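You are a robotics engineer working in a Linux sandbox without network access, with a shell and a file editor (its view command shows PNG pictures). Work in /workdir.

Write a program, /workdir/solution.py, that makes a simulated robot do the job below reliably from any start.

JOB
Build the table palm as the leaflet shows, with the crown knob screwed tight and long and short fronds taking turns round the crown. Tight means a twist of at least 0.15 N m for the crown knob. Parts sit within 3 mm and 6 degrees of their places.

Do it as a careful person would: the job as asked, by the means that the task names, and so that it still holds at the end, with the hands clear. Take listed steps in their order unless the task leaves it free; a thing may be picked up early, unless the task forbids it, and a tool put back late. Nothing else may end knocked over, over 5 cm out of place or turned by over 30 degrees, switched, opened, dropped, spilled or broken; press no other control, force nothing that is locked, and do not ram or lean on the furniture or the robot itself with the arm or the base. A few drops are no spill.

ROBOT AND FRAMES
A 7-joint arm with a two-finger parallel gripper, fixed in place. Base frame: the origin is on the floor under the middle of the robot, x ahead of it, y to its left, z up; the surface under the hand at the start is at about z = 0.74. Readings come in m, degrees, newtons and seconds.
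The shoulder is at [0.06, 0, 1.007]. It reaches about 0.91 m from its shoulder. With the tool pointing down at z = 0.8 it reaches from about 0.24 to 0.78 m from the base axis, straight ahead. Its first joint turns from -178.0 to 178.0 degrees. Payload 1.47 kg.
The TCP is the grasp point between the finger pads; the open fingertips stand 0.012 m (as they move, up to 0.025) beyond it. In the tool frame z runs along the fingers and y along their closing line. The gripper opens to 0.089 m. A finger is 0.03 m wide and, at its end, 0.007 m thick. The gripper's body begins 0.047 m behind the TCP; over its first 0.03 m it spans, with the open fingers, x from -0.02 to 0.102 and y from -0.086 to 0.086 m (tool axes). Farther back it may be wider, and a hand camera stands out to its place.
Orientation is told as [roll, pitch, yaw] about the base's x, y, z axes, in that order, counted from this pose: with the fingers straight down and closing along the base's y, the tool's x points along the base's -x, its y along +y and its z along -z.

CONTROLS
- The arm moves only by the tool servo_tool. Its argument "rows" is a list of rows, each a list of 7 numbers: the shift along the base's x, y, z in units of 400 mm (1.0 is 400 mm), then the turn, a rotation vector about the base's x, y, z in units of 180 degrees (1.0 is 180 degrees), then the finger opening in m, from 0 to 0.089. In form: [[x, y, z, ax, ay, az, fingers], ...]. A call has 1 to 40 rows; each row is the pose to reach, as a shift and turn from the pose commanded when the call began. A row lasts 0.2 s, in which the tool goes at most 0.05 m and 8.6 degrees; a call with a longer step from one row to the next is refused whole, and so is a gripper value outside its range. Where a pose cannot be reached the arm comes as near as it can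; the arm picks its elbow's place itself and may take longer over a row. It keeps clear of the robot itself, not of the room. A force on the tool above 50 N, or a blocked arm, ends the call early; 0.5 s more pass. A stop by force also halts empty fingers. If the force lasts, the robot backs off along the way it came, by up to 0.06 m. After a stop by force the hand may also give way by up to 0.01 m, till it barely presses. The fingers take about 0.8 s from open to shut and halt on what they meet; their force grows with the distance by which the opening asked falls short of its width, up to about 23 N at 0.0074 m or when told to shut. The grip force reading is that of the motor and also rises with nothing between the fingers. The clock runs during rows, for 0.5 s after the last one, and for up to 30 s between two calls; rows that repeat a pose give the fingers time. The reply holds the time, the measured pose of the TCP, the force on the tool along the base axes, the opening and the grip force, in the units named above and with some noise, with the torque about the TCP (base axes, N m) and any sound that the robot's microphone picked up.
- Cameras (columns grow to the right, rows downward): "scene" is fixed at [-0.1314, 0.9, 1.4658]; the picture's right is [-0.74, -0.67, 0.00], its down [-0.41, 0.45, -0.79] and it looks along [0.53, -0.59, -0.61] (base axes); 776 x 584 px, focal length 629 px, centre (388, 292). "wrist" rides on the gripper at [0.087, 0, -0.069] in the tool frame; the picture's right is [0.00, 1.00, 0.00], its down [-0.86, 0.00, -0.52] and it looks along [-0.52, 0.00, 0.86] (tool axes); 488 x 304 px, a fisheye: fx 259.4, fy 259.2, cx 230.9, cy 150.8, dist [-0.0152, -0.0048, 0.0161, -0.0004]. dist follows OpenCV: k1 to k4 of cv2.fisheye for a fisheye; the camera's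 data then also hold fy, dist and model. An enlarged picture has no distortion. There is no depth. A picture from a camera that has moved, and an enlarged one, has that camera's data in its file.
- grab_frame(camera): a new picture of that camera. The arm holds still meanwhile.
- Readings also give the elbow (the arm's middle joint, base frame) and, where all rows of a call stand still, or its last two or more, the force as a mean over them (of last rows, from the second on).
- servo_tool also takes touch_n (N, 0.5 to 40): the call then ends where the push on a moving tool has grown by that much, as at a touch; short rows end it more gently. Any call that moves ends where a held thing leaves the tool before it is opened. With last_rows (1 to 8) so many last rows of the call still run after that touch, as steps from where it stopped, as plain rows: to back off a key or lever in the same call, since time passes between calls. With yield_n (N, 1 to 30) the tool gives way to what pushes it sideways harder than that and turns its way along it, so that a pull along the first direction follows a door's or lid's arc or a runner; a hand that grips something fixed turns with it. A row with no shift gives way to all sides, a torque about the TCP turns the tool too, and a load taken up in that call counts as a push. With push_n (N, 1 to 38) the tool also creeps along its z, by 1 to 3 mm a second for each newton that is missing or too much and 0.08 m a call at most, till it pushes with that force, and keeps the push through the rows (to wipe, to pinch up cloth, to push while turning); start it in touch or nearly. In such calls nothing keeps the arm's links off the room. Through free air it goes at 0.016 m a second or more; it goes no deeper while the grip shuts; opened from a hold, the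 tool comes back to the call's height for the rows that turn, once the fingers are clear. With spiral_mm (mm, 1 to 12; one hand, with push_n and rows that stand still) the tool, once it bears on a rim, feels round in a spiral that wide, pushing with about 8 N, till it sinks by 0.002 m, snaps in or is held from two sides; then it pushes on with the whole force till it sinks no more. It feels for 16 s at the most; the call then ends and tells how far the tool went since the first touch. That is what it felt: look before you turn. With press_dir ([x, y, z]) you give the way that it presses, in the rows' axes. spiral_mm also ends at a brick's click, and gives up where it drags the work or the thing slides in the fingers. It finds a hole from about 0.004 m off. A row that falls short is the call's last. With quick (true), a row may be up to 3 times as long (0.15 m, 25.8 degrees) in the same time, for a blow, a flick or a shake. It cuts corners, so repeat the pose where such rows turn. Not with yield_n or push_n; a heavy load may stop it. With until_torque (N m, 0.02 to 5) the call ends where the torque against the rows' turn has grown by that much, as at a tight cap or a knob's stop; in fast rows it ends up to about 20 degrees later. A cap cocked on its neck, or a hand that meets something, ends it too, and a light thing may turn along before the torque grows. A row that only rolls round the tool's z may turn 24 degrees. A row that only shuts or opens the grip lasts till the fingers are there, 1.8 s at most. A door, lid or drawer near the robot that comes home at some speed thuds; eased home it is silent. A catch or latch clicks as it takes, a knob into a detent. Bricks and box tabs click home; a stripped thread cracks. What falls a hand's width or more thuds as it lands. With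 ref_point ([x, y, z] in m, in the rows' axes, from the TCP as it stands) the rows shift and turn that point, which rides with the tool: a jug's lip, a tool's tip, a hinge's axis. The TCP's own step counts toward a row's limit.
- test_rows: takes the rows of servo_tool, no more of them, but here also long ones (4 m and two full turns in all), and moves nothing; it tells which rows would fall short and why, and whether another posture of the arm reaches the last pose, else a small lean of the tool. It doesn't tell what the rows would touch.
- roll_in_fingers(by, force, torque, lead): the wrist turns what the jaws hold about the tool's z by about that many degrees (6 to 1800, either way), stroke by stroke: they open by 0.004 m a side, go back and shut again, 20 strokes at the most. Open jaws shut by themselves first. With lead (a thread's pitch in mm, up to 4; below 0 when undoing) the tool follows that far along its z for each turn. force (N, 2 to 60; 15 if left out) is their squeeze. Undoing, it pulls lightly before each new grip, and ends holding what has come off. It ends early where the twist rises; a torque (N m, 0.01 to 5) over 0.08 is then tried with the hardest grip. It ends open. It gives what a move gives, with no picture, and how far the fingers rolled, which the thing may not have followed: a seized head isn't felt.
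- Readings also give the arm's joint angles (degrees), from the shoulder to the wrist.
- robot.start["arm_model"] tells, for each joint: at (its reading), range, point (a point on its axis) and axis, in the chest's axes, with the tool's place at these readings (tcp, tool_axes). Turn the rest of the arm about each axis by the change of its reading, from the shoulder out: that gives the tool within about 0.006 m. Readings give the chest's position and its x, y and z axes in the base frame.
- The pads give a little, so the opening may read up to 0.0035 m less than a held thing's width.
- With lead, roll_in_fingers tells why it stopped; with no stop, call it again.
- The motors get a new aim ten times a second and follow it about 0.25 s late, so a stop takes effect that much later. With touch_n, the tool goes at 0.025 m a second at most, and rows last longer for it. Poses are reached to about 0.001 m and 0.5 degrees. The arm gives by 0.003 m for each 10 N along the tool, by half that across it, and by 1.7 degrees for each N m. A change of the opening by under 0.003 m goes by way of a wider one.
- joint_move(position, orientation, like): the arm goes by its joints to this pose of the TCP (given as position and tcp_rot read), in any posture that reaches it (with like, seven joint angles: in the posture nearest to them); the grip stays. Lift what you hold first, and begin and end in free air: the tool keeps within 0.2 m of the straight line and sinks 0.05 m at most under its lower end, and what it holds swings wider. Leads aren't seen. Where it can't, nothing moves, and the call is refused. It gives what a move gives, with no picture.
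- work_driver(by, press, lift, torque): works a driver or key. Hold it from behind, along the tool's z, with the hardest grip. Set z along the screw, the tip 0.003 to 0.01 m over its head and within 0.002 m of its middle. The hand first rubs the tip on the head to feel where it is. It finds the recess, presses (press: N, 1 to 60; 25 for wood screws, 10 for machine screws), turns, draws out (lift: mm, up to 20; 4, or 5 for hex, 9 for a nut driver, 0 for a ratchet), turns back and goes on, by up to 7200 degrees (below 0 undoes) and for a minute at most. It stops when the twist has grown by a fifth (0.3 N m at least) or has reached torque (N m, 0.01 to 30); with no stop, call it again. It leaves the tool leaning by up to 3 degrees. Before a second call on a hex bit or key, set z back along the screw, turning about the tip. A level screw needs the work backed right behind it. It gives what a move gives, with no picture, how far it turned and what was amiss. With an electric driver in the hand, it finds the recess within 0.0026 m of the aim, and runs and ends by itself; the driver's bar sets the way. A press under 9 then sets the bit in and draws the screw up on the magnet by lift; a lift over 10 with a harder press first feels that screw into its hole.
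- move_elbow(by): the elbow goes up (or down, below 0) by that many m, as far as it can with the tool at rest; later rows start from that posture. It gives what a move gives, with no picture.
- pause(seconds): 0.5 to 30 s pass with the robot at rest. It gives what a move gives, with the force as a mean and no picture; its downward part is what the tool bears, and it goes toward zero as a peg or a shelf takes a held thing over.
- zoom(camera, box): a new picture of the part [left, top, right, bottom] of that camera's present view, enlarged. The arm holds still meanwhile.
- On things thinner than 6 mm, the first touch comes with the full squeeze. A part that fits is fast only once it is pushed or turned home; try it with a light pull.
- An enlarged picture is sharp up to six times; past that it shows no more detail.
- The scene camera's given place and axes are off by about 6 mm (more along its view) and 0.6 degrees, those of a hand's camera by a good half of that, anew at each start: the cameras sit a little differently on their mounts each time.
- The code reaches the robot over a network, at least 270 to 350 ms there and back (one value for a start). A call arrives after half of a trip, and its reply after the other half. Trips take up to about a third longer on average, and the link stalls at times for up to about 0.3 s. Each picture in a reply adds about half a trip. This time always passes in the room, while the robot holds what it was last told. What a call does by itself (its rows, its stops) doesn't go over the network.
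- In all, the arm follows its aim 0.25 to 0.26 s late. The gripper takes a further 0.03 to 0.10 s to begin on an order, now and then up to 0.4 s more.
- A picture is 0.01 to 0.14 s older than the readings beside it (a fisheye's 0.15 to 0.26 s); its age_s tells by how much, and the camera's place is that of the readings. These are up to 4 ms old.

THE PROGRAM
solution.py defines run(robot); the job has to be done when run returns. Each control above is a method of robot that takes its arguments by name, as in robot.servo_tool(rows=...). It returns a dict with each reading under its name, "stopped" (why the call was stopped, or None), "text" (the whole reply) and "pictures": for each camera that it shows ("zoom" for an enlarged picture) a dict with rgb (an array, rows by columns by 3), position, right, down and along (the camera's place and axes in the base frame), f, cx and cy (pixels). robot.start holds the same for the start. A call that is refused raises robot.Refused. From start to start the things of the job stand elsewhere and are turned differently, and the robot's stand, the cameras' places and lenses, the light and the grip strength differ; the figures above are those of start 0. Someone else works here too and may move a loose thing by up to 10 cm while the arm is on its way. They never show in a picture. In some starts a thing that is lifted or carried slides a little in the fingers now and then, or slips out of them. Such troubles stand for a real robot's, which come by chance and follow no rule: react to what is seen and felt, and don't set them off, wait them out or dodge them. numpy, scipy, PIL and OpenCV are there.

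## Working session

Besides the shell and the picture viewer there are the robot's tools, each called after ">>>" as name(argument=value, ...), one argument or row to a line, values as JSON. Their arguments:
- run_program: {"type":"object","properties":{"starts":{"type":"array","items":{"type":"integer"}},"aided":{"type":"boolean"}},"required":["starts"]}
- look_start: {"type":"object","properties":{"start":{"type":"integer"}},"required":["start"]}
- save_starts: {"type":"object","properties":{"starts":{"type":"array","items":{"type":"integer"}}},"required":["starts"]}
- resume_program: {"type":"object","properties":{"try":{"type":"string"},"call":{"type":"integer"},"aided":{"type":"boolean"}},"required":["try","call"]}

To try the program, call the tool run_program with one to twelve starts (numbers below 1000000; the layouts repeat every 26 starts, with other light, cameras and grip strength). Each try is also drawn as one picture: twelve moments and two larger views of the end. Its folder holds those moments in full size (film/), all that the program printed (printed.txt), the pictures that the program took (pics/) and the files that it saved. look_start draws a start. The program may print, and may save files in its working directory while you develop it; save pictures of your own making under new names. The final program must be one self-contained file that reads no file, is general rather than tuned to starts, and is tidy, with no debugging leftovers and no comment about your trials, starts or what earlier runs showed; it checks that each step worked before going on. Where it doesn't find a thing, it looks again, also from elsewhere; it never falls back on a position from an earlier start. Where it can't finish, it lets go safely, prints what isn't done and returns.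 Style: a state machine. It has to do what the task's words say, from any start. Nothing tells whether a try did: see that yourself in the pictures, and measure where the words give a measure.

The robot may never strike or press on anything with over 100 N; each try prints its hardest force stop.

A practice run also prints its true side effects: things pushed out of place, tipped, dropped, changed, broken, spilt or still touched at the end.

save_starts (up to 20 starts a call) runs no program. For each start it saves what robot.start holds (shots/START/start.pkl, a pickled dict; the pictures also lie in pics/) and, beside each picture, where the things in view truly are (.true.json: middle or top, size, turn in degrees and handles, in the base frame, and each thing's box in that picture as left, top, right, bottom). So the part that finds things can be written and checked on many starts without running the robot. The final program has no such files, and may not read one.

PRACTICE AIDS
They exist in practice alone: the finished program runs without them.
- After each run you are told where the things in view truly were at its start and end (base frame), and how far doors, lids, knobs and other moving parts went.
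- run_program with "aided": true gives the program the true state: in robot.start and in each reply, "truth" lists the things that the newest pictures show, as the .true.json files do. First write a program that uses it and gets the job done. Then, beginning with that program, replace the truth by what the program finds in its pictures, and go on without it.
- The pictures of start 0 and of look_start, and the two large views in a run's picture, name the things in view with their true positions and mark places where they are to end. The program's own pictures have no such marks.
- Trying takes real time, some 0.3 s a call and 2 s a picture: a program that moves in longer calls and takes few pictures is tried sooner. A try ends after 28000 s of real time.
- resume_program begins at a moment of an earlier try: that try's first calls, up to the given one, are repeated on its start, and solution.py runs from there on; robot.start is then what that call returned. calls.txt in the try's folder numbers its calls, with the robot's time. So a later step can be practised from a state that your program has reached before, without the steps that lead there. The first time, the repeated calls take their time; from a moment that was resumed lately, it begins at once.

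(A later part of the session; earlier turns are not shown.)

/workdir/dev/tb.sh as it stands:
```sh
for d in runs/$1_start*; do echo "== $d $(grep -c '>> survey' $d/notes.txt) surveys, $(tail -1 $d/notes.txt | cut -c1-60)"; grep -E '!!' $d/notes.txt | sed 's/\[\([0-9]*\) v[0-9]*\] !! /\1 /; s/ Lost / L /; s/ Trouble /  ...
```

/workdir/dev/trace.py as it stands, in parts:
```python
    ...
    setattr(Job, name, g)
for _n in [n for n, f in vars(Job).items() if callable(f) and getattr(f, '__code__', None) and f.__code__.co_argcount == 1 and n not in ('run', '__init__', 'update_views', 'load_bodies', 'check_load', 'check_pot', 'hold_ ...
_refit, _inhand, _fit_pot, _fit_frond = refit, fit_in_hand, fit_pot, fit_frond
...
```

>>> run_program(
  starts=[78,79,80,81,82,83,84,85,86,87,88,89],
  aided=true,
)

```text
start 78: the program crashed; ended at 166 s after 82 calls; force stops 0; side effects: palm root is still touched; picture: runs/019_start78/film.png
truly, at the start (base frame, m): weighted palm pot middle [0.567, 0.175, 0.851], turned 162.0 degrees; trunk foot middle [0.361, 0.423, 0.761], turned 94.0 degrees; trunk section middle [0.446, 0.347, 0.761], turned -179.0 degrees; trunk section middle [0.557, 0.385, 0.753], turned 161.0 degrees; trunk section middle [0.318, 0.33, 0.761], turned -145.0 degrees; trunk section middle [0.243, 0.602, 0.753], turned -34.0 degrees; coconut ring middle [0.382, 0.206, 0.748], turned -93.0 degrees; slotted crown middle [0.275, 0.434, 0.757], turned 73.0 degrees; long frond middle [0.344, 0.025, 0.775], turned -2.0 degrees; short frond middle [0.292, 0.142, 0.75], turned -153.0 degrees; long frond middle [0.339, -0.105, 0.775], turned -2.0 degrees; short frond middle [0.329, -0.039, 0.794], turned -2.0 degrees; long frond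 middle [0.503, -0.313, 0.768], turned 157.0 degrees; short frond middle [0.412, -0.31, 0.752], turned -167.0 degrees; long frond middle [0.336, -0.17, 0.775], turned -2.0 degrees; short frond middle [0.466, -0.11, 0.794], turned -2.0 degrees
truly, at the end (base frame, m): weighted palm pot middle [0.567, 0.175, 0.851], turned 162.0 degrees; trunk foot middle [0.427, 0.344, 0.814], turned 94.0 degrees; trunk section middle [0.446, 0.347, 0.761], turned -179.0 degrees; trunk section middle [0.557, 0.385, 0.753], turned 161.0 degrees; trunk section middle [0.318, 0.33, 0.761], turned -145.0 degrees; trunk section middle [0.243, 0.602, 0.753], turned -34.0 degrees; coconut ring middle [0.382, 0.206, 0.748], turned -93.0 degrees; slotted crown middle [0.275, 0.434, 0.757], turned 73.0 degrees; long frond middle [0.344, 0.025, 0.775], turned -2.0 degrees; short frond middle [0.292, 0.142, 0.75], turned -153.0 degrees; long frond middle [0.339, -0.105, 0.775], turned -2.0 degrees; short frond middle [0.329, -0.039, 0.794], turned -2.0 degrees; long frond middle [0.503, -0.313, 0.768], turned 157.0 degrees; short frond middle [0.412, -0.31, 0.752], turned -167.0 degrees; long frond middle [0.336, -0.17, 0.775], turned -2.0 degrees; short frond middle [0.466, -0.11, 0.794], turned -2.0 degrees
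Traceback (most recent call last):
  File "solution.py", line 2600, in run
    _JOB[0] = Job(Spy(robot)); _JOB[0].run(); note('END', len(_JOB[0].site.built), _JOB[0].arm.reply['time'], 'cpu', round(_time.process_time()))
                               ~~~~~~~~~~~^^
  File "solution.py", line 1924, in run
    state = state()
  File "solution.py", line 2542, in g
    try: r = f(self)
             ~^^^^^^
  File "solution.py", line 2295, in thread
    goal, obstacles = self.hold_over_rod(), site.obstacles()
                      ~~~~~~~~~~~~~~~~~~^^
  File "solution.py", line 2287, in hold_over_rod
    self.carry(shifted(self.plan.goal, 0.025 * Z))
    ~~~~~~~~~~^^^^^^^^^^^^^^^^^^^^^^^^^^^^^^^^^^^^
TypeError: _wrap_state.<locals>.g() takes 1 positional argument but 2 were given

start 79: the program crashed; ended at 167 s after 81 calls; force stops 0; side effects: palm root is still touched; picture: runs/019_start79/film.png
truly, at the start (base frame, m): weighted palm pot middle [0.639, 0.137, 0.851], turned -112.0 degrees; trunk foot middle [0.569, 0.37, 0.761], turned 113.0 degrees; trunk section middle [0.633, 0.458, 0.753], turned 127.0 degrees; trunk section middle [0.494, 0.596, 0.753], turned 72.0 degrees; trunk section middle [0.345, 0.439, 0.753], turned 54.0 degrees; trunk section middle [0.576, 0.582, 0.753], turned -106.0 degrees; coconut ring middle [0.351, 0.534, 0.748], turned -97.0 degrees; slotted crown middle [0.446, 0.504, 0.759], turned 6.0 degrees; long frond middle [0.418, 0.169, 0.757], turned 165.0 degrees; short frond middle [0.557, -0.098, 0.794], turned 1.0 degrees; long frond middle [0.43, -0.165, 0.775], turned 1.0 degrees; short frond middle [0.417, -0.1, 0.794], turned 1.0 degrees; long frond middle [0.567, -0.279, 0.757], turned -13.0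 degrees; short frond middle [0.556, -0.033, 0.794], turned 1.0 degrees; long frond middle [0.431, -0.23, 0.775], turned 1.0 degrees; short frond middle [0.557, -0.163, 0.794], turned 1.0 degrees
truly, at the end (base frame, m): weighted palm pot middle [0.639, 0.137, 0.851], turned -112.0 degrees; trunk foot middle [0.568, 0.371, 0.814], turned 113.0 degrees; trunk section middle [0.633, 0.458, 0.753], turned 127.0 degrees; trunk section middle [0.494, 0.596, 0.753], turned 72.0 degrees; trunk section middle [0.345, 0.439, 0.753], turned 54.0 degrees; trunk section middle [0.576, 0.582, 0.753], turned -106.0 degrees; coconut ring middle [0.351, 0.534, 0.748], turned -97.0 degrees; slotted crown middle [0.446, 0.504, 0.759], turned 6.0 degrees; long frond middle [0.418, 0.169, 0.757], turned 165.0 degrees; short frond middle [0.557, -0.098, 0.794], turned 1.0 degrees; long frond middle [0.43, -0.165, 0.775], turned 1.0 degrees; short frond middle [0.417, -0.1, 0.794], turned 1.0 degrees; long frond middle [0.567, -0.279, 0.757], turned -13.0 degrees; short frond middle [0.556, -0.033, 0.794], turned 1.0 degrees; long frond middle [0.431, -0.23, 0.775], turned 1.0 degrees; short frond middle [0.557, -0.163, 0.794], turned 1.0 degrees
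Traceback (most recent call last):
  File "solution.py", line 2600, in run
    _JOB[0] = Job(Spy(robot)); _JOB[0].run(); note('END', len(_JOB[0].site.built), _JOB[0].arm.reply['time'], 'cpu', round(_time.process_time()))
                               ~~~~~~~~~~~^^
  File "solution.py", line 1924, in run
    state = state()
  File "solution.py", line 2542, in g
    try: r = f(self)
             ~^^^^^^
  File "solution.py", line 2295, in thread
    goal, obstacles = self.hold_over_rod(), site.obstacles()
                      ~~~~~~~~~~~~~~~~~~^^
  File "solution.py", line 2287, in hold_over_rod
    self.carry(shifted(self.plan.goal, 0.025 * Z))
    ~~~~~~~~~~^^^^^^^^^^^^^^^^^^^^^^^^^^^^^^^^^^^^
TypeError: _wrap_state.<locals>.g() takes 1 positional argument but 2 were given

start 80: the program crashed; ended at 309 s after 160 calls; force stops 0; side effects: palm root is still touched; picture: runs/019_start80/film.png
truly, at the start (base frame, m): weighted palm pot middle [0.577, 0.068, 0.851], turned 86.0 degrees; trunk foot middle [0.408, 0.494, 0.761], turned -175.0 degrees; trunk section middle [0.227, 0.299, 0.753], turned 52.0 degrees; trunk section middle [0.279, 0.093, 0.753], turned 17.0 degrees; trunk section middle [0.558, 0.22, 0.753], turned 115.0 degrees; trunk section middle [0.327, 0.266, 0.761], turned -112.0 degrees; coconut ring middle [0.203, 0.439, 0.748], turned 35.0 degrees; slotted crown middle [0.241, 0.198, 0.751], turned 136.0 degrees; long frond middle [0.349, -0.089, 0.775], turned 0.0 degrees; short frond middle [0.477, -0.154, 0.794], turned 0.0 degrees; long frond middle [0.35, -0.219, 0.775], turned 0.0 degrees; short frond middle [0.337, -0.155, 0.794], turned 0.0 degrees; long frond middle [0.527, -0.38, 0.768], turned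 -17.0 degrees; short frond middle [0.387, 0.001, 0.754], turned 149.0 degrees; long frond middle [0.328, -0.34, 0.761], turned 92.0 degrees; short frond middle [0.478, -0.219, 0.794], turned 0.0 degrees
truly, at the end (base frame, m): weighted palm pot middle [0.577, 0.068, 0.851], turned 86.0 degrees; trunk foot middle [0.5, 0.273, 0.813], turned 180.0 degrees; trunk section middle [0.227, 0.299, 0.753], turned 52.0 degrees; trunk section middle [0.279, 0.093, 0.753], turned 17.0 degrees; trunk section middle [0.558, 0.22, 0.753], turned 115.0 degrees; trunk section middle [0.327, 0.266, 0.761], turned -112.0 degrees; coconut ring middle [0.203, 0.439, 0.748], turned 35.0 degrees; slotted crown middle [0.241, 0.198, 0.751], turned 136.0 degrees; long frond middle [0.349, -0.089, 0.775], turned 0.0 degrees; short frond middle [0.477, -0.154, 0.794], turned 0.0 degrees; long frond middle [0.35, -0.219, 0.775], turned 0.0 degrees; short frond middle [0.337, -0.155, 0.794], turned 0.0 degrees; long frond middle [0.527, -0.38, 0.768], turned -17.0 degrees; short frond middle [0.387, 0.001, 0.754], turned 149.0 degrees; long frond middle [0.328, -0.34, 0.761], turned 92.0 degrees; short frond middle [0.478, -0.219, 0.794], turned 0.0 degrees
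Traceback (most recent call last):
  File "solution.py", line 2600, in run
    _JOB[0] = Job(Spy(robot)); _JOB[0].run(); note('END', len(_JOB[0].site.built), _JOB[0].arm.reply['time'], 'cpu', round(_time.process_time()))
                               ~~~~~~~~~~~^^
  File "solution.py", line 1924, in run
    state = state()
  File "solution.py", line 2542, in g
    try: r = f(self)
             ~^^^^^^
  File "solution.py", line 2295, in thread
    goal, obstacles = self.hold_over_rod(), site.obstacles()
                      ~~~~~~~~~~~~~~~~~~^^
  File "solution.py", line 2287, in hold_over_rod
    self.carry(shifted(self.plan.goal, 0.025 * Z))
    ~~~~~~~~~~^^^^^^^^^^^^^^^^^^^^^^^^^^^^^^^^^^^^
TypeError: _wrap_state.<locals>.g() takes 1 positional argument but 2 were given

start 81: the program crashed; ended at 165 s after 82 calls; force stops 0; side effects: palm root is still touched; picture: runs/019_start81/film.png
truly, at the start (base frame, m): weighted palm pot middle [0.636, 0.201, 0.851], turned 85.0 degrees; trunk foot middle [0.333, 0.57, 0.753], turned -115.0 degrees; trunk section middle [0.616, 0.564, 0.753], turned 113.0 degrees; trunk section middle [0.613, 0.329, 0.753], turned -17.0 degrees; trunk section middle [0.371, 0.257, 0.753], turned 173.0 degrees; trunk section middle [0.421, 0.577, 0.761], turned -79.0 degrees; coconut ring middle [0.322, 0.481, 0.748], turned 43.0 degrees; slotted crown middle [0.544, 0.586, 0.759], turned 9.0 degrees; long frond middle [0.423, 0.009, 0.775], turned 4.0 degrees; short frond middle [0.385, 0.129, 0.749], turned 130.0 degrees; long frond middle [0.433, -0.121, 0.775], turned 4.0 degrees; short frond middle [0.415, -0.057, 0.794], turned 4.0 degrees; long frond middle [0.577, -0.175, 0.775], turned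 4.0 degrees; short frond middle [0.55, 0.019, 0.794], turned 4.0 degrees; long frond middle [0.438, -0.186, 0.775], turned 4.0 degrees; short frond middle [0.56, -0.111, 0.794], turned 4.0 degrees
truly, at the end (base frame, m): weighted palm pot middle [0.636, 0.201, 0.851], turned 85.0 degrees; trunk foot middle [0.496, 0.371, 0.805], turned -115.0 degrees; trunk section middle [0.616, 0.564, 0.753], turned 113.0 degrees; trunk section middle [0.613, 0.329, 0.753], turned -17.0 degrees; trunk section middle [0.371, 0.257, 0.753], turned 173.0 degrees; trunk section middle [0.421, 0.577, 0.761], turned -79.0 degrees; coconut ring middle [0.322, 0.481, 0.748], turned 43.0 degrees; slotted crown middle [0.544, 0.586, 0.759], turned 9.0 degrees; long frond middle [0.423, 0.009, 0.775], turned 4.0 degrees; short frond middle [0.385, 0.129, 0.749], turned 130.0 degrees; long frond middle [0.433, -0.121, 0.775], turned 4.0 degrees; short frond middle [0.415, -0.057, 0.794], turned 4.0 degrees; long frond middle [0.577, -0.175, 0.775], turned 4.0 degrees; short frond middle [0.55, 0.019, 0.794], turned 4.0 degrees; long frond middle [0.438, -0.186, 0.775], turned 4.0 degrees; short frond middle [0.56, -0.111, 0.794], turned 4.0 degrees
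Traceback (most recent call last):
  File "solution.py", line 2600, in run
    _JOB[0] = Job(Spy(robot)); _JOB[0].run(); note('END', len(_JOB[0].site.built), _JOB[0].arm.reply['time'], 'cpu', round(_time.process_time()))
                               ~~~~~~~~~~~^^
  File "solution.py", line 1924, in run
    state = state()
  File "solution.py", line 2542, in g
    try: r = f(self)
             ~^^^^^^
  File "solution.py", line 2295, in thread
    goal, obstacles = self.hold_over_rod(), site.obstacles()
                      ~~~~~~~~~~~~~~~~~~^^
  File "solution.py", line 2287, in hold_over_rod
    self.carry(shifted(self.plan.goal, 0.025 * Z))
    ~~~~~~~~~~^^^^^^^^^^^^^^^^^^^^^^^^^^^^^^^^^^^^
TypeError: _wrap_state.<locals>.g() takes 1 positional argument but 2 were given

start 82: the program crashed; ended at 245 s after 133 calls; force stops 0; side effects: palm root is still touched; picture: runs/019_start82/film.png
truly, at the start (base frame, m): weighted palm pot middle [0.515, 0.033, 0.851], turned 19.0 degrees; trunk foot middle [0.238, 0.204, 0.753], turned -118.0 degrees; trunk section middle [0.296, 0.435, 0.761], turned -77.0 degrees; trunk section middle [0.523, 0.194, 0.753], turned -94.0 degrees; trunk section middle [0.548, 0.335, 0.753], turned 103.0 degrees; trunk section middle [0.287, 0.052, 0.753], turned 135.0 degrees; coconut ring middle [0.392, 0.24, 0.756], turned 143.0 degrees; slotted crown middle [0.411, 0.419, 0.759], turned -143.0 degrees; long frond middle [0.332, -0.122, 0.775], turned 0.0 degrees; short frond middle [0.459, -0.187, 0.794], turned 0.0 degrees; long frond middle [0.332, -0.252, 0.775], turned 0.0 degrees; short frond middle [0.316, -0.376, 0.757], turned -46.0 degrees; long frond middle [0.447, -0.445, 0.757],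 turned -37.0 degrees; short frond middle [0.459, -0.122, 0.794], turned 0.0 degrees; long frond middle [0.332, -0.317, 0.775], turned 0.0 degrees; short frond middle [0.686, -0.255, 0.749], turned 170.0 degrees
truly, at the end (base frame, m): weighted palm pot middle [0.602, 0.062, 0.851], turned 14.0 degrees; trunk foot middle [0.359, 0.157, 0.806], turned -133.0 degrees; trunk section middle [0.296, 0.435, 0.761], turned -77.0 degrees; trunk section middle [0.523, 0.194, 0.753], turned -94.0 degrees; trunk section middle [0.548, 0.335, 0.753], turned 103.0 degrees; trunk section middle [0.287, 0.052, 0.753], turned 135.0 degrees; coconut ring middle [0.392, 0.24, 0.756], turned 143.0 degrees; slotted crown middle [0.411, 0.419, 0.759], turned -143.0 degrees; long frond middle [0.332, -0.122, 0.775], turned 0.0 degrees; short frond middle [0.459, -0.187, 0.794], turned 0.0 degrees; long frond middle [0.332, -0.252, 0.775], turned 0.0 degrees; short frond middle [0.316, -0.376, 0.757], turned -46.0 degrees; long frond middle [0.447, -0.445, 0.757], turned -37.0 degrees; short frond middle [0.459, -0.122, 0.794], turned 0.0 degrees; long frond middle [0.332, -0.317, 0.775], turned 0.0 degrees; short frond middle [0.686, -0.255, 0.749], turned 170.0 degrees
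Traceback (most recent call last):
  File "solution.py", line 2600, in run
    _JOB[0] = Job(Spy(robot)); _JOB[0].run(); note('END', len(_JOB[0].site.built), _JOB[0].arm.reply['time'], 'cpu', round(_time.process_time()))
                               ~~~~~~~~~~~^^
  File "solution.py", line 1924, in run
    state = state()
  File "solution.py", line 2542, in g
    try: r = f(self)
             ~^^^^^^
  File "solution.py", line 2295, in thread
    goal, obstacles = self.hold_over_rod(), site.obstacles()
                      ~~~~~~~~~~~~~~~~~~^^
  File "solution.py", line 2287, in hold_over_rod
    self.carry(shifted(self.plan.goal, 0.025 * Z))
    ~~~~~~~~~~^^^^^^^^^^^^^^^^^^^^^^^^^^^^^^^^^^^^
TypeError: _wrap_state.<locals>.g() takes 1 positional argument but 2 were given

start 83: the program crashed; ended at 169 s after 88 calls; force stops 0; side effects: palm root is still touched; picture: runs/019_start83/film.png
truly, at the start (base frame, m): weighted palm pot middle [0.463, 0.084, 0.851], turned 108.0 degrees; trunk foot middle [0.235, 0.305, 0.753], turned -9.0 degrees; trunk section middle [0.409, 0.232, 0.761], turned 110.0 degrees; trunk section middle [0.287, 0.118, 0.753], turned -9.0 degrees; trunk section middle [0.459, 0.448, 0.761], turned -166.0 degrees; trunk section middle [0.24, 0.059, 0.753], turned 97.0 degrees; coconut ring middle [0.344, 0.588, 0.748], turned -45.0 degrees; slotted crown middle [0.336, 0.238, 0.759], turned 74.0 degrees; long frond middle [0.274, -0.095, 0.761], turned -67.0 degrees; short frond middle [0.472, -0.167, 0.794], turned 7.0 degrees; long frond middle [0.353, -0.247, 0.775], turned 7.0 degrees; short frond middle [0.333, -0.184, 0.794], turned 7.0 degrees; long frond middle [0.497, -0.345, 0.761], turned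 46.0 degrees; short frond middle [0.465, -0.103, 0.794], turned 7.0 degrees; long frond middle [0.338, -0.377, 0.761], turned 38.0 degrees; short frond middle [0.48, -0.232, 0.794], turned 7.0 degrees
truly, at the end (base frame, m): weighted palm pot middle [0.463, 0.084, 0.851], turned 108.0 degrees; trunk foot middle [0.306, 0.238, 0.806], turned -9.0 degrees; trunk section middle [0.409, 0.232, 0.761], turned 110.0 degrees; trunk section middle [0.287, 0.118, 0.753], turned -9.0 degrees; trunk section middle [0.459, 0.448, 0.761], turned -166.0 degrees; trunk section middle [0.24, 0.059, 0.753], turned 97.0 degrees; coconut ring middle [0.344, 0.588, 0.748], turned -45.0 degrees; slotted crown middle [0.336, 0.238, 0.759], turned 74.0 degrees; long frond middle [0.274, -0.095, 0.761], turned -67.0 degrees; short frond middle [0.472, -0.167, 0.794], turned 7.0 degrees; long frond middle [0.353, -0.247, 0.775], turned 7.0 degrees; short frond middle [0.333, -0.184, 0.794], turned 7.0 degrees; long frond middle [0.338, -0.377, 0.761], turned 38.0 degrees; short frond middle [0.48, -0.232, 0.794], turned 7.0 degrees; crown knob middle [0.32, 0.397, 0.763], turned 56.0 degrees; trunk parts board middle [0.375, 0.356, 0.744], turned -90.0 degrees
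Traceback (most recent call last):
  File "solution.py", line 2600, in run
    _JOB[0] = Job(Spy(robot)); _JOB[0].run(); note('END', len(_JOB[0].site.built), _JOB[0].arm.reply['time'], 'cpu', round(_time.process_time()))
                               ~~~~~~~~~~~^^
  File "solution.py", line 1924, in run
    state = state()
  File "solution.py", line 2542, in g
    try: r = f(self)
             ~^^^^^^
  File "solution.py", line 2295, in thread
    goal, obstacles = self.hold_over_rod(), site.obstacles()
                      ~~~~~~~~~~~~~~~~~~^^
  File "solution.py", line 2287, in hold_over_rod
    self.carry(shifted(self.plan.goal, 0.025 * Z))
    ~~~~~~~~~~^^^^^^^^^^^^^^^^^^^^^^^^^^^^^^^^^^^^
TypeError: _wrap_state.<locals>.g() takes 1 positional argument but 2 were given

start 84: the program crashed; ended at 168 s after 83 calls; force stops 0; side effects: palm root is still touched; picture: runs/019_start84/film.png
truly, at the start (base frame, m): weighted palm pot middle [0.483, 0.252, 0.851], turned -88.0 degrees; trunk foot middle [0.599, 0.471, 0.753], turned 100.0 degrees; trunk section middle [0.313, 0.661, 0.753], turned 34.0 degrees; trunk section middle [0.473, 0.512, 0.761], turned 167.0 degrees; trunk section middle [0.443, 0.715, 0.753], turned 5.0 degrees; trunk section middle [0.451, 0.446, 0.761], turned -96.0 degrees; coconut ring middle [0.291, 0.545, 0.748], turned -126.0 degrees; slotted crown middle [0.405, 0.603, 0.759], turned -51.0 degrees; long frond middle [0.329, 0.016, 0.761], turned 14.0 degrees; short frond middle [0.647, 0.234, 0.749], turned -116.0 degrees; long frond middle [0.4, -0.069, 0.775], turned 2.0 degrees; short frond middle [0.324, 0.255, 0.749], turned -33.0 degrees; long frond middle [0.639, -0.147, 0.761], turned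 166.0 degrees; short frond middle [0.523, 0.066, 0.794], turned 2.0 degrees; long frond middle [0.458, -0.206, 0.768], turned 66.0 degrees; short frond middle [0.527, -0.064, 0.794], turned 2.0 degrees
truly, at the end (base frame, m): weighted palm pot middle [0.483, 0.252, 0.851], turned -88.0 degrees; trunk foot middle [0.597, 0.471, 0.806], turned 100.0 degrees; trunk section middle [0.313, 0.661, 0.753], turned 34.0 degrees; trunk section middle [0.473, 0.512, 0.761], turned 167.0 degrees; trunk section middle [0.443, 0.715, 0.753], turned 5.0 degrees; trunk section middle [0.451, 0.446, 0.761], turned -96.0 degrees; coconut ring middle [0.291, 0.545, 0.748], turned -126.0 degrees; slotted crown middle [0.405, 0.603, 0.759], turned -51.0 degrees; long frond middle [0.329, 0.016, 0.761], turned 14.0 degrees; short frond middle [0.647, 0.234, 0.749], turned -116.0 degrees; short frond middle [0.324, 0.255, 0.749], turned -33.0 degrees; long frond middle [0.639, -0.147, 0.761], turned 166.0 degrees; short frond middle [0.523, 0.066, 0.794], turned 2.0 degrees; long frond middle [0.458, -0.206, 0.768], turned 66.0 degrees; crown knob middle [0.287, 0.382, 0.755], turned 172.0 degrees; palm leaflet middle [0.751, 0.578, 0.873], turned -92.0 degrees
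Traceback (most recent call last):
  File "solution.py", line 2600, in run
    _JOB[0] = Job(Spy(robot)); _JOB[0].run(); note('END', len(_JOB[0].site.built), _JOB[0].arm.reply['time'], 'cpu', round(_time.process_time()))
                               ~~~~~~~~~~~^^
  File "solution.py", line 1924, in run
    state = state()
  File "solution.py", line 2542, in g
    try: r = f(self)
             ~^^^^^^
  File "solution.py", line 2295, in thread
    goal, obstacles = self.hold_over_rod(), site.obstacles()
                      ~~~~~~~~~~~~~~~~~~^^
  File "solution.py", line 2287, in hold_over_rod
    self.carry(shifted(self.plan.goal, 0.025 * Z))
    ~~~~~~~~~~^^^^^^^^^^^^^^^^^^^^^^^^^^^^^^^^^^^^
TypeError: _wrap_state.<locals>.g() takes 1 positional argument but 2 were given

start 85: the program did not end by itself; ended at 86 s after 58 calls; force stops 0; side effects: none; picture: runs/019_start85/film.png
truly, at the start (base frame, m): weighted palm pot middle [0.324, 0.089, 0.851], turned 109.0 degrees; trunk foot middle [0.555, 0.204, 0.753], turned -143.0 degrees; trunk section middle [0.352, 0.232, 0.761], turned -50.0 degrees; trunk section middle [0.454, 0.488, 0.761], turned -119.0 degrees; trunk section middle [0.403, 0.388, 0.761], turned -121.0 degrees; trunk section middle [0.532, 0.441, 0.753], turned -58.0 degrees; coconut ring middle [0.216, 0.483, 0.748], turned 153.0 degrees; slotted crown middle [0.559, 0.303, 0.751], turned 21.0 degrees; long frond middle [0.332, -0.072, 0.775], turned 0.0 degrees; short frond middle [0.543, 0.076, 0.749], turned -16.0 degrees; long frond middle [0.332, -0.202, 0.775], turned 0.0 degrees; short frond middle [0.319, -0.137, 0.794], turned 0.0 degrees; long frond middle [0.485, -0.316, 0.761], turned 145.0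 degrees; short frond middle [0.459, -0.072, 0.794], turned 0.0 degrees; long frond middle [0.332, -0.267, 0.775], turned 0.0 degrees; short frond middle [0.291, -0.392, 0.749], turned 0.0 degrees
truly, at the end (base frame, m): weighted palm pot middle [0.324, 0.089, 0.851], turned 109.0 degrees; trunk foot middle [0.555, 0.204, 0.753], turned -143.0 degrees; trunk section middle [0.352, 0.232, 0.761], turned -50.0 degrees; trunk section middle [0.454, 0.488, 0.761], turned -119.0 degrees; trunk section middle [0.403, 0.388, 0.761], turned -121.0 degrees; trunk section middle [0.532, 0.441, 0.753], turned -58.0 degrees; coconut ring middle [0.216, 0.483, 0.748], turned 153.0 degrees; slotted crown middle [0.559, 0.303, 0.751], turned 21.0 degrees; long frond middle [0.332, -0.072, 0.775], turned 0.0 degrees; short frond middle [0.543, 0.076, 0.749], turned -16.0 degrees; long frond middle [0.332, -0.202, 0.775], turned 0.0 degrees; short frond middle [0.319, -0.137, 0.794], turned 0.0 degrees; long frond middle [0.485, -0.316, 0.761], turned 145.0 degrees; short frond middle [0.459, -0.072, 0.794], turned 0.0 degrees; long frond middle [0.332, -0.267, 0.775], turned 0.0 degrees; short frond middle [0.291, -0.392, 0.749], turned 0.0 degrees

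start 86: the program crashed; ended at 158 s after 74 calls; force stops 0; side effects: palm root is still touched; picture: runs/019_start86/film.png
truly, at the start (base frame, m): weighted palm pot middle [0.516, 0.236, 0.851], turned -116.0 degrees; trunk foot middle [0.363, 0.648, 0.761], turned -86.0 degrees; trunk section middle [0.243, 0.528, 0.753], turned 107.0 degrees; trunk section middle [0.355, 0.319, 0.753], turned -116.0 degrees; trunk section middle [0.542, 0.62, 0.753], turned 52.0 degrees; trunk section middle [0.375, 0.38, 0.761], turned 168.0 degrees; coconut ring middle [0.318, 0.506, 0.756], turned 160.0 degrees; slotted crown middle [0.264, 0.637, 0.755], turned -162.0 degrees; long frond middle [0.332, 0.078, 0.775], turned 0.0 degrees; short frond middle [0.459, 0.013, 0.794], turned 0.0 degrees; long frond middle [0.31, 0.199, 0.757], turned 33.0 degrees; short frond middle [0.319, 0.013, 0.794], turned 0.0 degrees; long frond middle [0.548, -0.211, 0.757], turned 179.0 degrees; short frond middle [0.459, 0.078, 0.794], turned 0.0 degrees; long frond middle [0.332, -0.117, 0.775], turned 0.0 degrees; short frond middle [0.358, -0.209, 0.749], turned -109.0 degrees
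truly, at the end (base frame, m): weighted palm pot middle [0.516, 0.236, 0.851], turned -116.0 degrees; trunk foot middle [0.439, 0.444, 0.814], turned -86.0 degrees; trunk section middle [0.243, 0.528, 0.753], turned 107.0 degrees; trunk section middle [0.355, 0.319, 0.753], turned -116.0 degrees; trunk section middle [0.542, 0.62, 0.753], turned 52.0 degrees; trunk section middle [0.375, 0.38, 0.761], turned 168.0 degrees; coconut ring middle [0.318, 0.506, 0.756], turned 160.0 degrees; slotted crown middle [0.264, 0.637, 0.755], turned -162.0 degrees; long frond middle [0.332, 0.078, 0.775], turned 0.0 degrees; short frond middle [0.459, 0.013, 0.794], turned 0.0 degrees; long frond middle [0.31, 0.199, 0.757], turned 33.0 degrees; short frond middle [0.319, 0.013, 0.794], turned 0.0 degrees; long frond middle [0.548, -0.211, 0.757], turned 179.0 degrees; short frond middle [0.459, 0.078, 0.794], turned 0.0 degrees; long frond middle [0.332, -0.117, 0.775], turned 0.0 degrees; short frond middle [0.358, -0.209, 0.749], turned -109.0 degrees
Traceback (most recent call last):
  File "solution.py", line 2600, in run
    _JOB[0] = Job(Spy(robot)); _JOB[0].run(); note('END', len(_JOB[0].site.built), _JOB[0].arm.reply['time'], 'cpu', round(_time.process_time()))
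                               ~~~~~~~~~~~^^
  File "solution.py", line 1924, in run
    state = state()
  File "solution.py", line 2542, in g
    try: r = f(self)
             ~^^^^^^
  File "solution.py", line 2295, in thread
    goal, obstacles = self.hold_over_rod(), site.obstacles()
                      ~~~~~~~~~~~~~~~~~~^^
  File "solution.py", line 2287, in hold_over_rod
    self.carry(shifted(self.plan.goal, 0.025 * Z))
    ~~~~~~~~~~^^^^^^^^^^^^^^^^^^^^^^^^^^^^^^^^^^^^
TypeError: _wrap_state.<locals>.g() takes 1 positional argument but 2 were given

start 87: the program crashed; ended at 157 s after 79 calls; force stops 0; side effects: palm root is still touched; picture: runs/019_start87/film.png
truly, at the start (base frame, m): weighted palm pot middle [0.665, 0.182, 0.851], turned -38.0 degrees; trunk foot middle [0.523, 0.378, 0.761], turned -170.0 degrees; trunk section middle [0.634, 0.574, 0.753], turned -106.0 degrees; trunk section middle [0.645, 0.426, 0.753], turned -39.0 degrees; trunk section middle [0.474, 0.145, 0.753], turned 125.0 degrees; trunk section middle [0.453, 0.532, 0.761], turned -165.0 degrees; coconut ring middle [0.333, 0.498, 0.748], turned 72.0 degrees; slotted crown middle [0.339, 0.343, 0.751], turned -130.0 degrees; long frond middle [0.446, 0.021, 0.775], turned -4.0 degrees; short frond middle [0.335, 0.161, 0.75], turned 118.0 degrees; long frond middle [0.437, -0.109, 0.775], turned -4.0 degrees; short frond middle [0.429, -0.043, 0.794], turned -4.0 degrees; long frond middle [0.562, -0.222, 0.769], turned 151.0 degrees; short frond middle [0.573, 0.012, 0.794], turned -4.0 degrees; long frond middle [0.356, -0.272, 0.768], turned -49.0 degrees; short frond middle [0.564, -0.118, 0.794], turned -4.0 degrees
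truly, at the end (base frame, m): weighted palm pot middle [0.665, 0.182, 0.851], turned -38.0 degrees; trunk foot middle [0.523, 0.378, 0.814], turned -170.0 degrees; trunk section middle [0.634, 0.574, 0.753], turned -106.0 degrees; trunk section middle [0.645, 0.426, 0.753], turned -39.0 degrees; trunk section middle [0.474, 0.145, 0.753], turned 125.0 degrees; trunk section middle [0.453, 0.532, 0.761], turned -165.0 degrees; coconut ring middle [0.333, 0.498, 0.748], turned 72.0 degrees; slotted crown middle [0.339, 0.343, 0.751], turned -130.0 degrees; long frond middle [0.446, 0.021, 0.775], turned -4.0 degrees; short frond middle [0.335, 0.161, 0.75], turned 118.0 degrees; long frond middle [0.437, -0.109, 0.775], turned -4.0 degrees; short frond middle [0.429, -0.043, 0.794], turned -4.0 degrees; long frond middle [0.562, -0.222, 0.769], turned 151.0 degrees; short frond middle [0.573, 0.012, 0.794], turned -4.0 degrees; long frond middle [0.356, -0.272, 0.768], turned -49.0 degrees; short frond middle [0.564, -0.118, 0.794], turned -4.0 degrees
Traceback (most recent call last):
  File "solution.py", line 2600, in run
    _JOB[0] = Job(Spy(robot)); _JOB[0].run(); note('END', len(_JOB[0].site.built), _JOB[0].arm.reply['time'], 'cpu', round(_time.process_time()))
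                               ~~~~~~~~~~~^^
  File "solution.py", line 1924, in run
    state = state()
  File "solution.py", line 2542, in g
    try: r = f(self)
             ~^^^^^^
  File "solution.py", line 2295, in thread
    goal, obstacles = self.hold_over_rod(), site.obstacles()
                      ~~~~~~~~~~~~~~~~~~^^
  File "solution.py", line 2287, in hold_over_rod
    self.carry(shifted(self.plan.goal, 0.025 * Z))
    ~~~~~~~~~~^^^^^^^^^^^^^^^^^^^^^^^^^^^^^^^^^^^^
TypeError: _wrap_state.<locals>.g() takes 1 positional argument but 2 were given

start 88: the program crashed; ended at 162 s after 82 calls; force stops 0; side effects: palm root is still touched; picture: runs/019_start88/film.png
truly, at the start (base frame, m): weighted palm pot middle [0.492, 0.139, 0.851], turned -78.0 degrees; trunk foot middle [0.562, 0.399, 0.753], turned 37.0 degrees; trunk section middle [0.416, 0.287, 0.761], turned 13.0 degrees; trunk section middle [0.576, 0.279, 0.753], turned 75.0 degrees; trunk section middle [0.562, 0.616, 0.753], turned 170.0 degrees; trunk section middle [0.473, 0.507, 0.761], turned 69.0 degrees; coconut ring middle [0.288, 0.452, 0.748], turned 171.0 degrees; slotted crown middle [0.396, 0.548, 0.759], turned 109.0 degrees; long frond middle [0.382, -0.022, 0.775], turned 0.0 degrees; short frond middle [0.509, -0.087, 0.794], turned 0.0 degrees; long frond middle [0.382, -0.152, 0.775], turned 0.0 degrees; short frond middle [0.369, -0.087, 0.794], turned 0.0 degrees; long frond middle [0.549, -0.34, 0.768], turned -58.0 degrees; short frond middle [0.285, 0.079, 0.742], turned 54.0 degrees; long frond middle [0.377, -0.341, 0.757], turned -155.0 degrees; short frond middle [0.509, -0.152, 0.794], turned 0.0 degrees
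truly, at the end (base frame, m): weighted palm pot middle [0.492, 0.139, 0.851], turned -78.0 degrees; trunk foot middle [0.547, 0.351, 0.806], turned -112.0 degrees; trunk section middle [0.416, 0.287, 0.761], turned 13.0 degrees; trunk section middle [0.576, 0.279, 0.753], turned 75.0 degrees; trunk section middle [0.562, 0.616, 0.753], turned 170.0 degrees; trunk section middle [0.473, 0.507, 0.761], turned 69.0 degrees; coconut ring middle [0.288, 0.452, 0.748], turned 171.0 degrees; slotted crown middle [0.396, 0.548, 0.759], turned 109.0 degrees; long frond middle [0.382, -0.022, 0.775], turned 0.0 degrees; short frond middle [0.509, -0.087, 0.794], turned 0.0 degrees; long frond middle [0.382, -0.152, 0.775], turned 0.0 degrees; short frond middle [0.369, -0.087, 0.794], turned 0.0 degrees; long frond middle [0.549, -0.34, 0.768], turned -58.0 degrees; short frond middle [0.285, 0.079, 0.742], turned 54.0 degrees; long frond middle [0.377, -0.341, 0.757], turned -155.0 degrees; short frond middle [0.509, -0.152, 0.794], turned 0.0 degrees
Traceback (most recent call last):
  File "solution.py", line 2600, in run
    _JOB[0] = Job(Spy(robot)); _JOB[0].run(); note('END', len(_JOB[0].site.built), _JOB[0].arm.reply['time'], 'cpu', round(_time.process_time()))
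                               ~~~~~~~~~~~^^
  File "solution.py", line 1924, in run
    state = state()
  File "solution.py", line 2542, in g
    try: r = f(self)
             ~^^^^^^
  File "solution.py", line 2295, in thread
    goal, obstacles = self.hold_over_rod(), site.obstacles()
                      ~~~~~~~~~~~~~~~~~~^^
  File "solution.py", line 2287, in hold_over_rod
    self.carry(shifted(self.plan.goal, 0.025 * Z))
    ~~~~~~~~~~^^^^^^^^^^^^^^^^^^^^^^^^^^^^^^^^^^^^
TypeError: _wrap_state.<locals>.g() takes 1 positional argument but 2 were given

start 89: the program crashed; ended at 164 s after 89 calls; force stops 0; side effects: palm root is still touched; picture: runs/019_start89/film.png
truly, at the start (base frame, m): weighted palm pot middle [0.454, 0.095, 0.851], turned -93.0 degrees; trunk foot middle [0.611, 0.131, 0.753], turned 31.0 degrees; trunk section middle [0.226, 0.304, 0.753], turned 31.0 degrees; trunk section middle [0.245, 0.136, 0.753], turned -34.0 degrees; trunk section middle [0.359, 0.447, 0.761], turned -161.0 degrees; trunk section middle [0.242, 0.234, 0.753], turned 77.0 degrees; coconut ring middle [0.301, 0.542, 0.748], turned -140.0 degrees; slotted crown middle [0.262, 0.429, 0.755], turned -62.0 degrees; long frond middle [0.331, 0.092, 0.757], turned 89.0 degrees; short frond middle [0.493, -0.143, 0.794], turned 0.0 degrees; long frond middle [0.303, -0.2, 0.761], turned 54.0 degrees; short frond middle [0.27, 0.013, 0.75], turned -75.0 degrees; long frond middle [0.591, -0.087, 0.757], turned 97.0 degrees; short frond middle [0.512, -0.381, 0.75], turned -140.0 degrees; long frond middle [0.286, -0.348, 0.761], turned 47.0 degrees; short frond middle [0.493, -0.208, 0.794], turned 0.0 degrees
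truly, at the end (base frame, m): weighted palm pot middle [0.454, 0.095, 0.851], turned -93.0 degrees; trunk foot middle [0.613, 0.134, 0.807], turned 31.0 degrees; trunk section middle [0.226, 0.304, 0.753], turned 31.0 degrees; trunk section middle [0.245, 0.136, 0.753], turned -34.0 degrees; trunk section middle [0.359, 0.447, 0.761], turned -161.0 degrees; trunk section middle [0.242, 0.234, 0.753], turned 77.0 degrees; coconut ring middle [0.301, 0.542, 0.748], turned -140.0 degrees; slotted crown middle [0.262, 0.429, 0.755], turned -62.0 degrees; long frond middle [0.331, 0.092, 0.757], turned 89.0 degrees; short frond middle [0.493, -0.143, 0.794], turned 0.0 degrees; long frond middle [0.303, -0.2, 0.761], turned 54.0 degrees; short frond middle [0.27, 0.013, 0.75], turned -75.0 degrees; long frond middle [0.591, -0.087, 0.757], turned 97.0 degrees; short frond middle [0.512, -0.381, 0.75], turned -140.0 degrees; long frond middle [0.286, -0.348, 0.761], turned 47.0 degrees; short frond middle [0.493, -0.208, 0.794], turned 0.0 degrees
Traceback (most recent call last):
  File "solution.py", line 2600, in run
    _JOB[0] = Job(Spy(robot)); _JOB[0].run(); note('END', len(_JOB[0].site.built), _JOB[0].arm.reply['time'], 'cpu', round(_time.process_time()))
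                               ~~~~~~~~~~~^^
  File "solution.py", line 1924, in run
    state = state()
  File "solution.py", line 2542, in g
    try: r = f(self)
             ~^^^^^^
  File "solution.py", line 2295, in thread
    goal, obstacles = self.hold_over_rod(), site.obstacles()
                      ~~~~~~~~~~~~~~~~~~^^
  File "solution.py", line 2287, in hold_over_rod
    self.carry(shifted(self.plan.goal, 0.025 * Z))
    ~~~~~~~~~~^^^^^^^^^^^^^^^^^^^^^^^^^^^^^^^^^^^^
TypeError: _wrap_state.<locals>.g() takes 1 positional argument but 2 were given
```

```bash
cd /workdir; sed -i "s/'leave_loose', 'carry_low')/'leave_loose', 'carry_low', 'carry')/" dev/trace.py; ls -la runs/019_start85; cat runs/019_start85/printed.txt; tail -5 runs/019_start85/notes.txt; tail -3 runs/019_start85/calls.txt; tail -2 runs/019_start85/calls.log | cut -c1-200; free -m; cat /sys/fs/cgroup/memory.max /sys/fs/cgroup/memory.events 2>/dev/null; bash dev/tb.sh 019; grep -h ' map ' runs/019*/notes.txt | sed 's/.*cpu/cpu/' | tr '\n' ' '; ls -la --time-style=full-iso runs/019_start8[45]/
```

```text
total 16880
drwxr-xr-x  4 agent agent     4096 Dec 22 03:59 .
drwxr-xr-x 78 agent agent     4096 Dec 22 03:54 ..
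-rw-r--r--  1 agent agent    10028 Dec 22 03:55 calls.log
-rw-r--r--  1 agent agent     1089 Jan  1  1970 calls.txt
drwxr-xr-x  2 agent agent     4096 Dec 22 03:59 film
-rw-r--r--  1 agent agent  1659494 Jan  1  1970 film.png
-rw-r--r--  1 agent agent       84 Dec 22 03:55 notes.txt
drwxr-xr-x  2 agent agent     4096 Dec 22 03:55 pics
-rw-r--r--  1 agent agent        0 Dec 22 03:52 printed.txt
-rw-r--r--  1 agent agent   134487 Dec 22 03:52 solution.py
-rw-r--r--  1 agent agent  1809453 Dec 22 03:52 start.pkl
-rw-r--r--  1 agent agent      863 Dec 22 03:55 states.pkl
-rw-r--r--  1 agent agent 13634956 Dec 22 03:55 views.pkl
[0 v0] >> survey  t 0.0
[34 v11] >> calibrate  t 44.7
[58 v19] >> map_table  t 85.8
56 84.8 s servo_tool
57 85.8 s servo_tool
58 86.2 s zoom
57 calibrate servo_tool {'rows': 1} t 85.8 [0.34, -0.1145, 0.9745] [-0.2, 9.8, -163.1] F [-0.14, 0.17, -0.02] M [-0.01, 0.01, -0.03] w 0.0887 0.1  ["joints allow a turn about the tool's z of: [240.0, 
58 calibrate zoom {'camera': 'wrist', 'box': [8, 27, 142, 161]} t None None None F None M None w None None  
               total        used        free      shared  buff/cache   available
Mem:            3987         269        3815          13          51        3717
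Swap:              0           0           0
== runs/019_start78 1 surveys, [81 v22] >> thread trunk foot t 163.7

== runs/019_start79 1 surveys, [81 v22] >> thread trunk foot t 167.1

== runs/019_start80 2 surveys, [157 v36] >> thread trunk foot t 304.6
94 thread L part has slipped out of fingers;
== runs/019_start81 1 surveys, [81 v22] >> thread trunk foot t 161.9

== runs/019_start82 2 surveys, [132 v41] >> thread trunk foot t 242.6
58 calibrate L pictures of gravel do not agree;
== runs/019_start83 1 surveys, [87 v22] >> thread trunk foot t 166.8

== runs/019_start84 1 surveys, [83 v22] >> thread trunk foot t 167.8

== runs/019_start85 1 surveys, [58 v19] >> map_table  t 85.8

== runs/019_start86 1 surveys, [73 v22] >> thread trunk foot t 155.0

== runs/019_start87 1 surveys, [79 v22] >> thread trunk foot t 157.0

== runs/019_start88 1 surveys, [81 v22] >> thread trunk foot t 156.1

== runs/019_start89 1 surveys, [89 v22] >> thread trunk foot t 163.9

cpu 76 cpu 94 cpu 113 cpu 81 cpu 84 cpu 78 cpu 111 cpu 86 cpu 82 cpu 93 cpu 102 cpu 85 runs/019_start84/:
total 18840
drwxr-xr-x  4 agent agent     4096 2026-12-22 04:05:09.483700245 +0000 .
drwxr-xr-x 78 agent agent     4096 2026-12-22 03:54:04.087677312 +0000 ..
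-rw-r--r--  1 agent agent    14804 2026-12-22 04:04:48.335699516 +0000 calls.log
-rw-r--r--  1 agent agent     1616 1970-01-01 00:00:00.000000000 +0000 calls.txt
drwxr-xr-x  2 agent agent     4096 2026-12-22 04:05:08.807700221 +0000 film
-rw-r--r--  1 agent agent  1483010 1970-01-01 00:00:00.000000000 +0000 film.png
-rw-r--r--  1 agent agent      927 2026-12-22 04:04:48.343699516 +0000 notes.txt
drwxr-xr-x  2 agent agent     4096 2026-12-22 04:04:35.790276318 +0000 pics
-rw-r--r--  1 agent agent     1003 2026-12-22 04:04:48.511699522 +0000 printed.txt
-rw-r--r--  1 agent agent   134487 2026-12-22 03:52:49.309328096 +0000 solution.py
-rw-r--r--  1 agent agent  1809456 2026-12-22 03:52:56.681100797 +0000 start.pkl
-rw-r--r--  1 agent agent    19488 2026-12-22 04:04:48.343699516 +0000 states.pkl
-rw-r--r--  1 agent agent 15787840 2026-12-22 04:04:35.871699086 +0000 views.pkl

runs/019_start85/:
total 16880
drwxr-xr-x  4 agent agent     4096 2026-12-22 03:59:10.747687881 +0000 .
drwxr-xr-x 78 agent agent     4096 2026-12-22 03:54:04.087677312 +0000 ..
-rw-r--r--  1 agent agent    10028 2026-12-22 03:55:16.435679806 +0000 calls.log
-rw-r--r--  1 agent agent     1089 1970-01-01 00:00:00.000000000 +0000 calls.txt
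drwxr-xr-x  2 agent agent     4096 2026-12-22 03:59:10.251687864 +0000 film
-rw-r--r--  1 agent agent  1659494 1970-01-01 00:00:00.000000000 +0000 film.png
-rw-r--r--  1 agent agent       84 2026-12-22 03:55:18.407679874 +0000 notes.txt
drwxr-xr-x  2 agent agent     4096 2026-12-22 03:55:16.375679804 +0000 pics
-rw-r--r--  1 agent agent        0 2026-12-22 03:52:51.275674803 +0000 printed.txt
-rw-r--r--  1 agent agent   134487 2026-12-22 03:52:49.728123825 +0000 solution.py
-rw-r--r--  1 agent agent  1809453 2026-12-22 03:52:57.160852724 +0000 start.pkl
-rw-r--r--  1 agent agent      863 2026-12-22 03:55:18.407679874 +0000 states.pkl
-rw-r--r--  1 agent agent 13634956 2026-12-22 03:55:16.439679806 +0000 views.pkl
```

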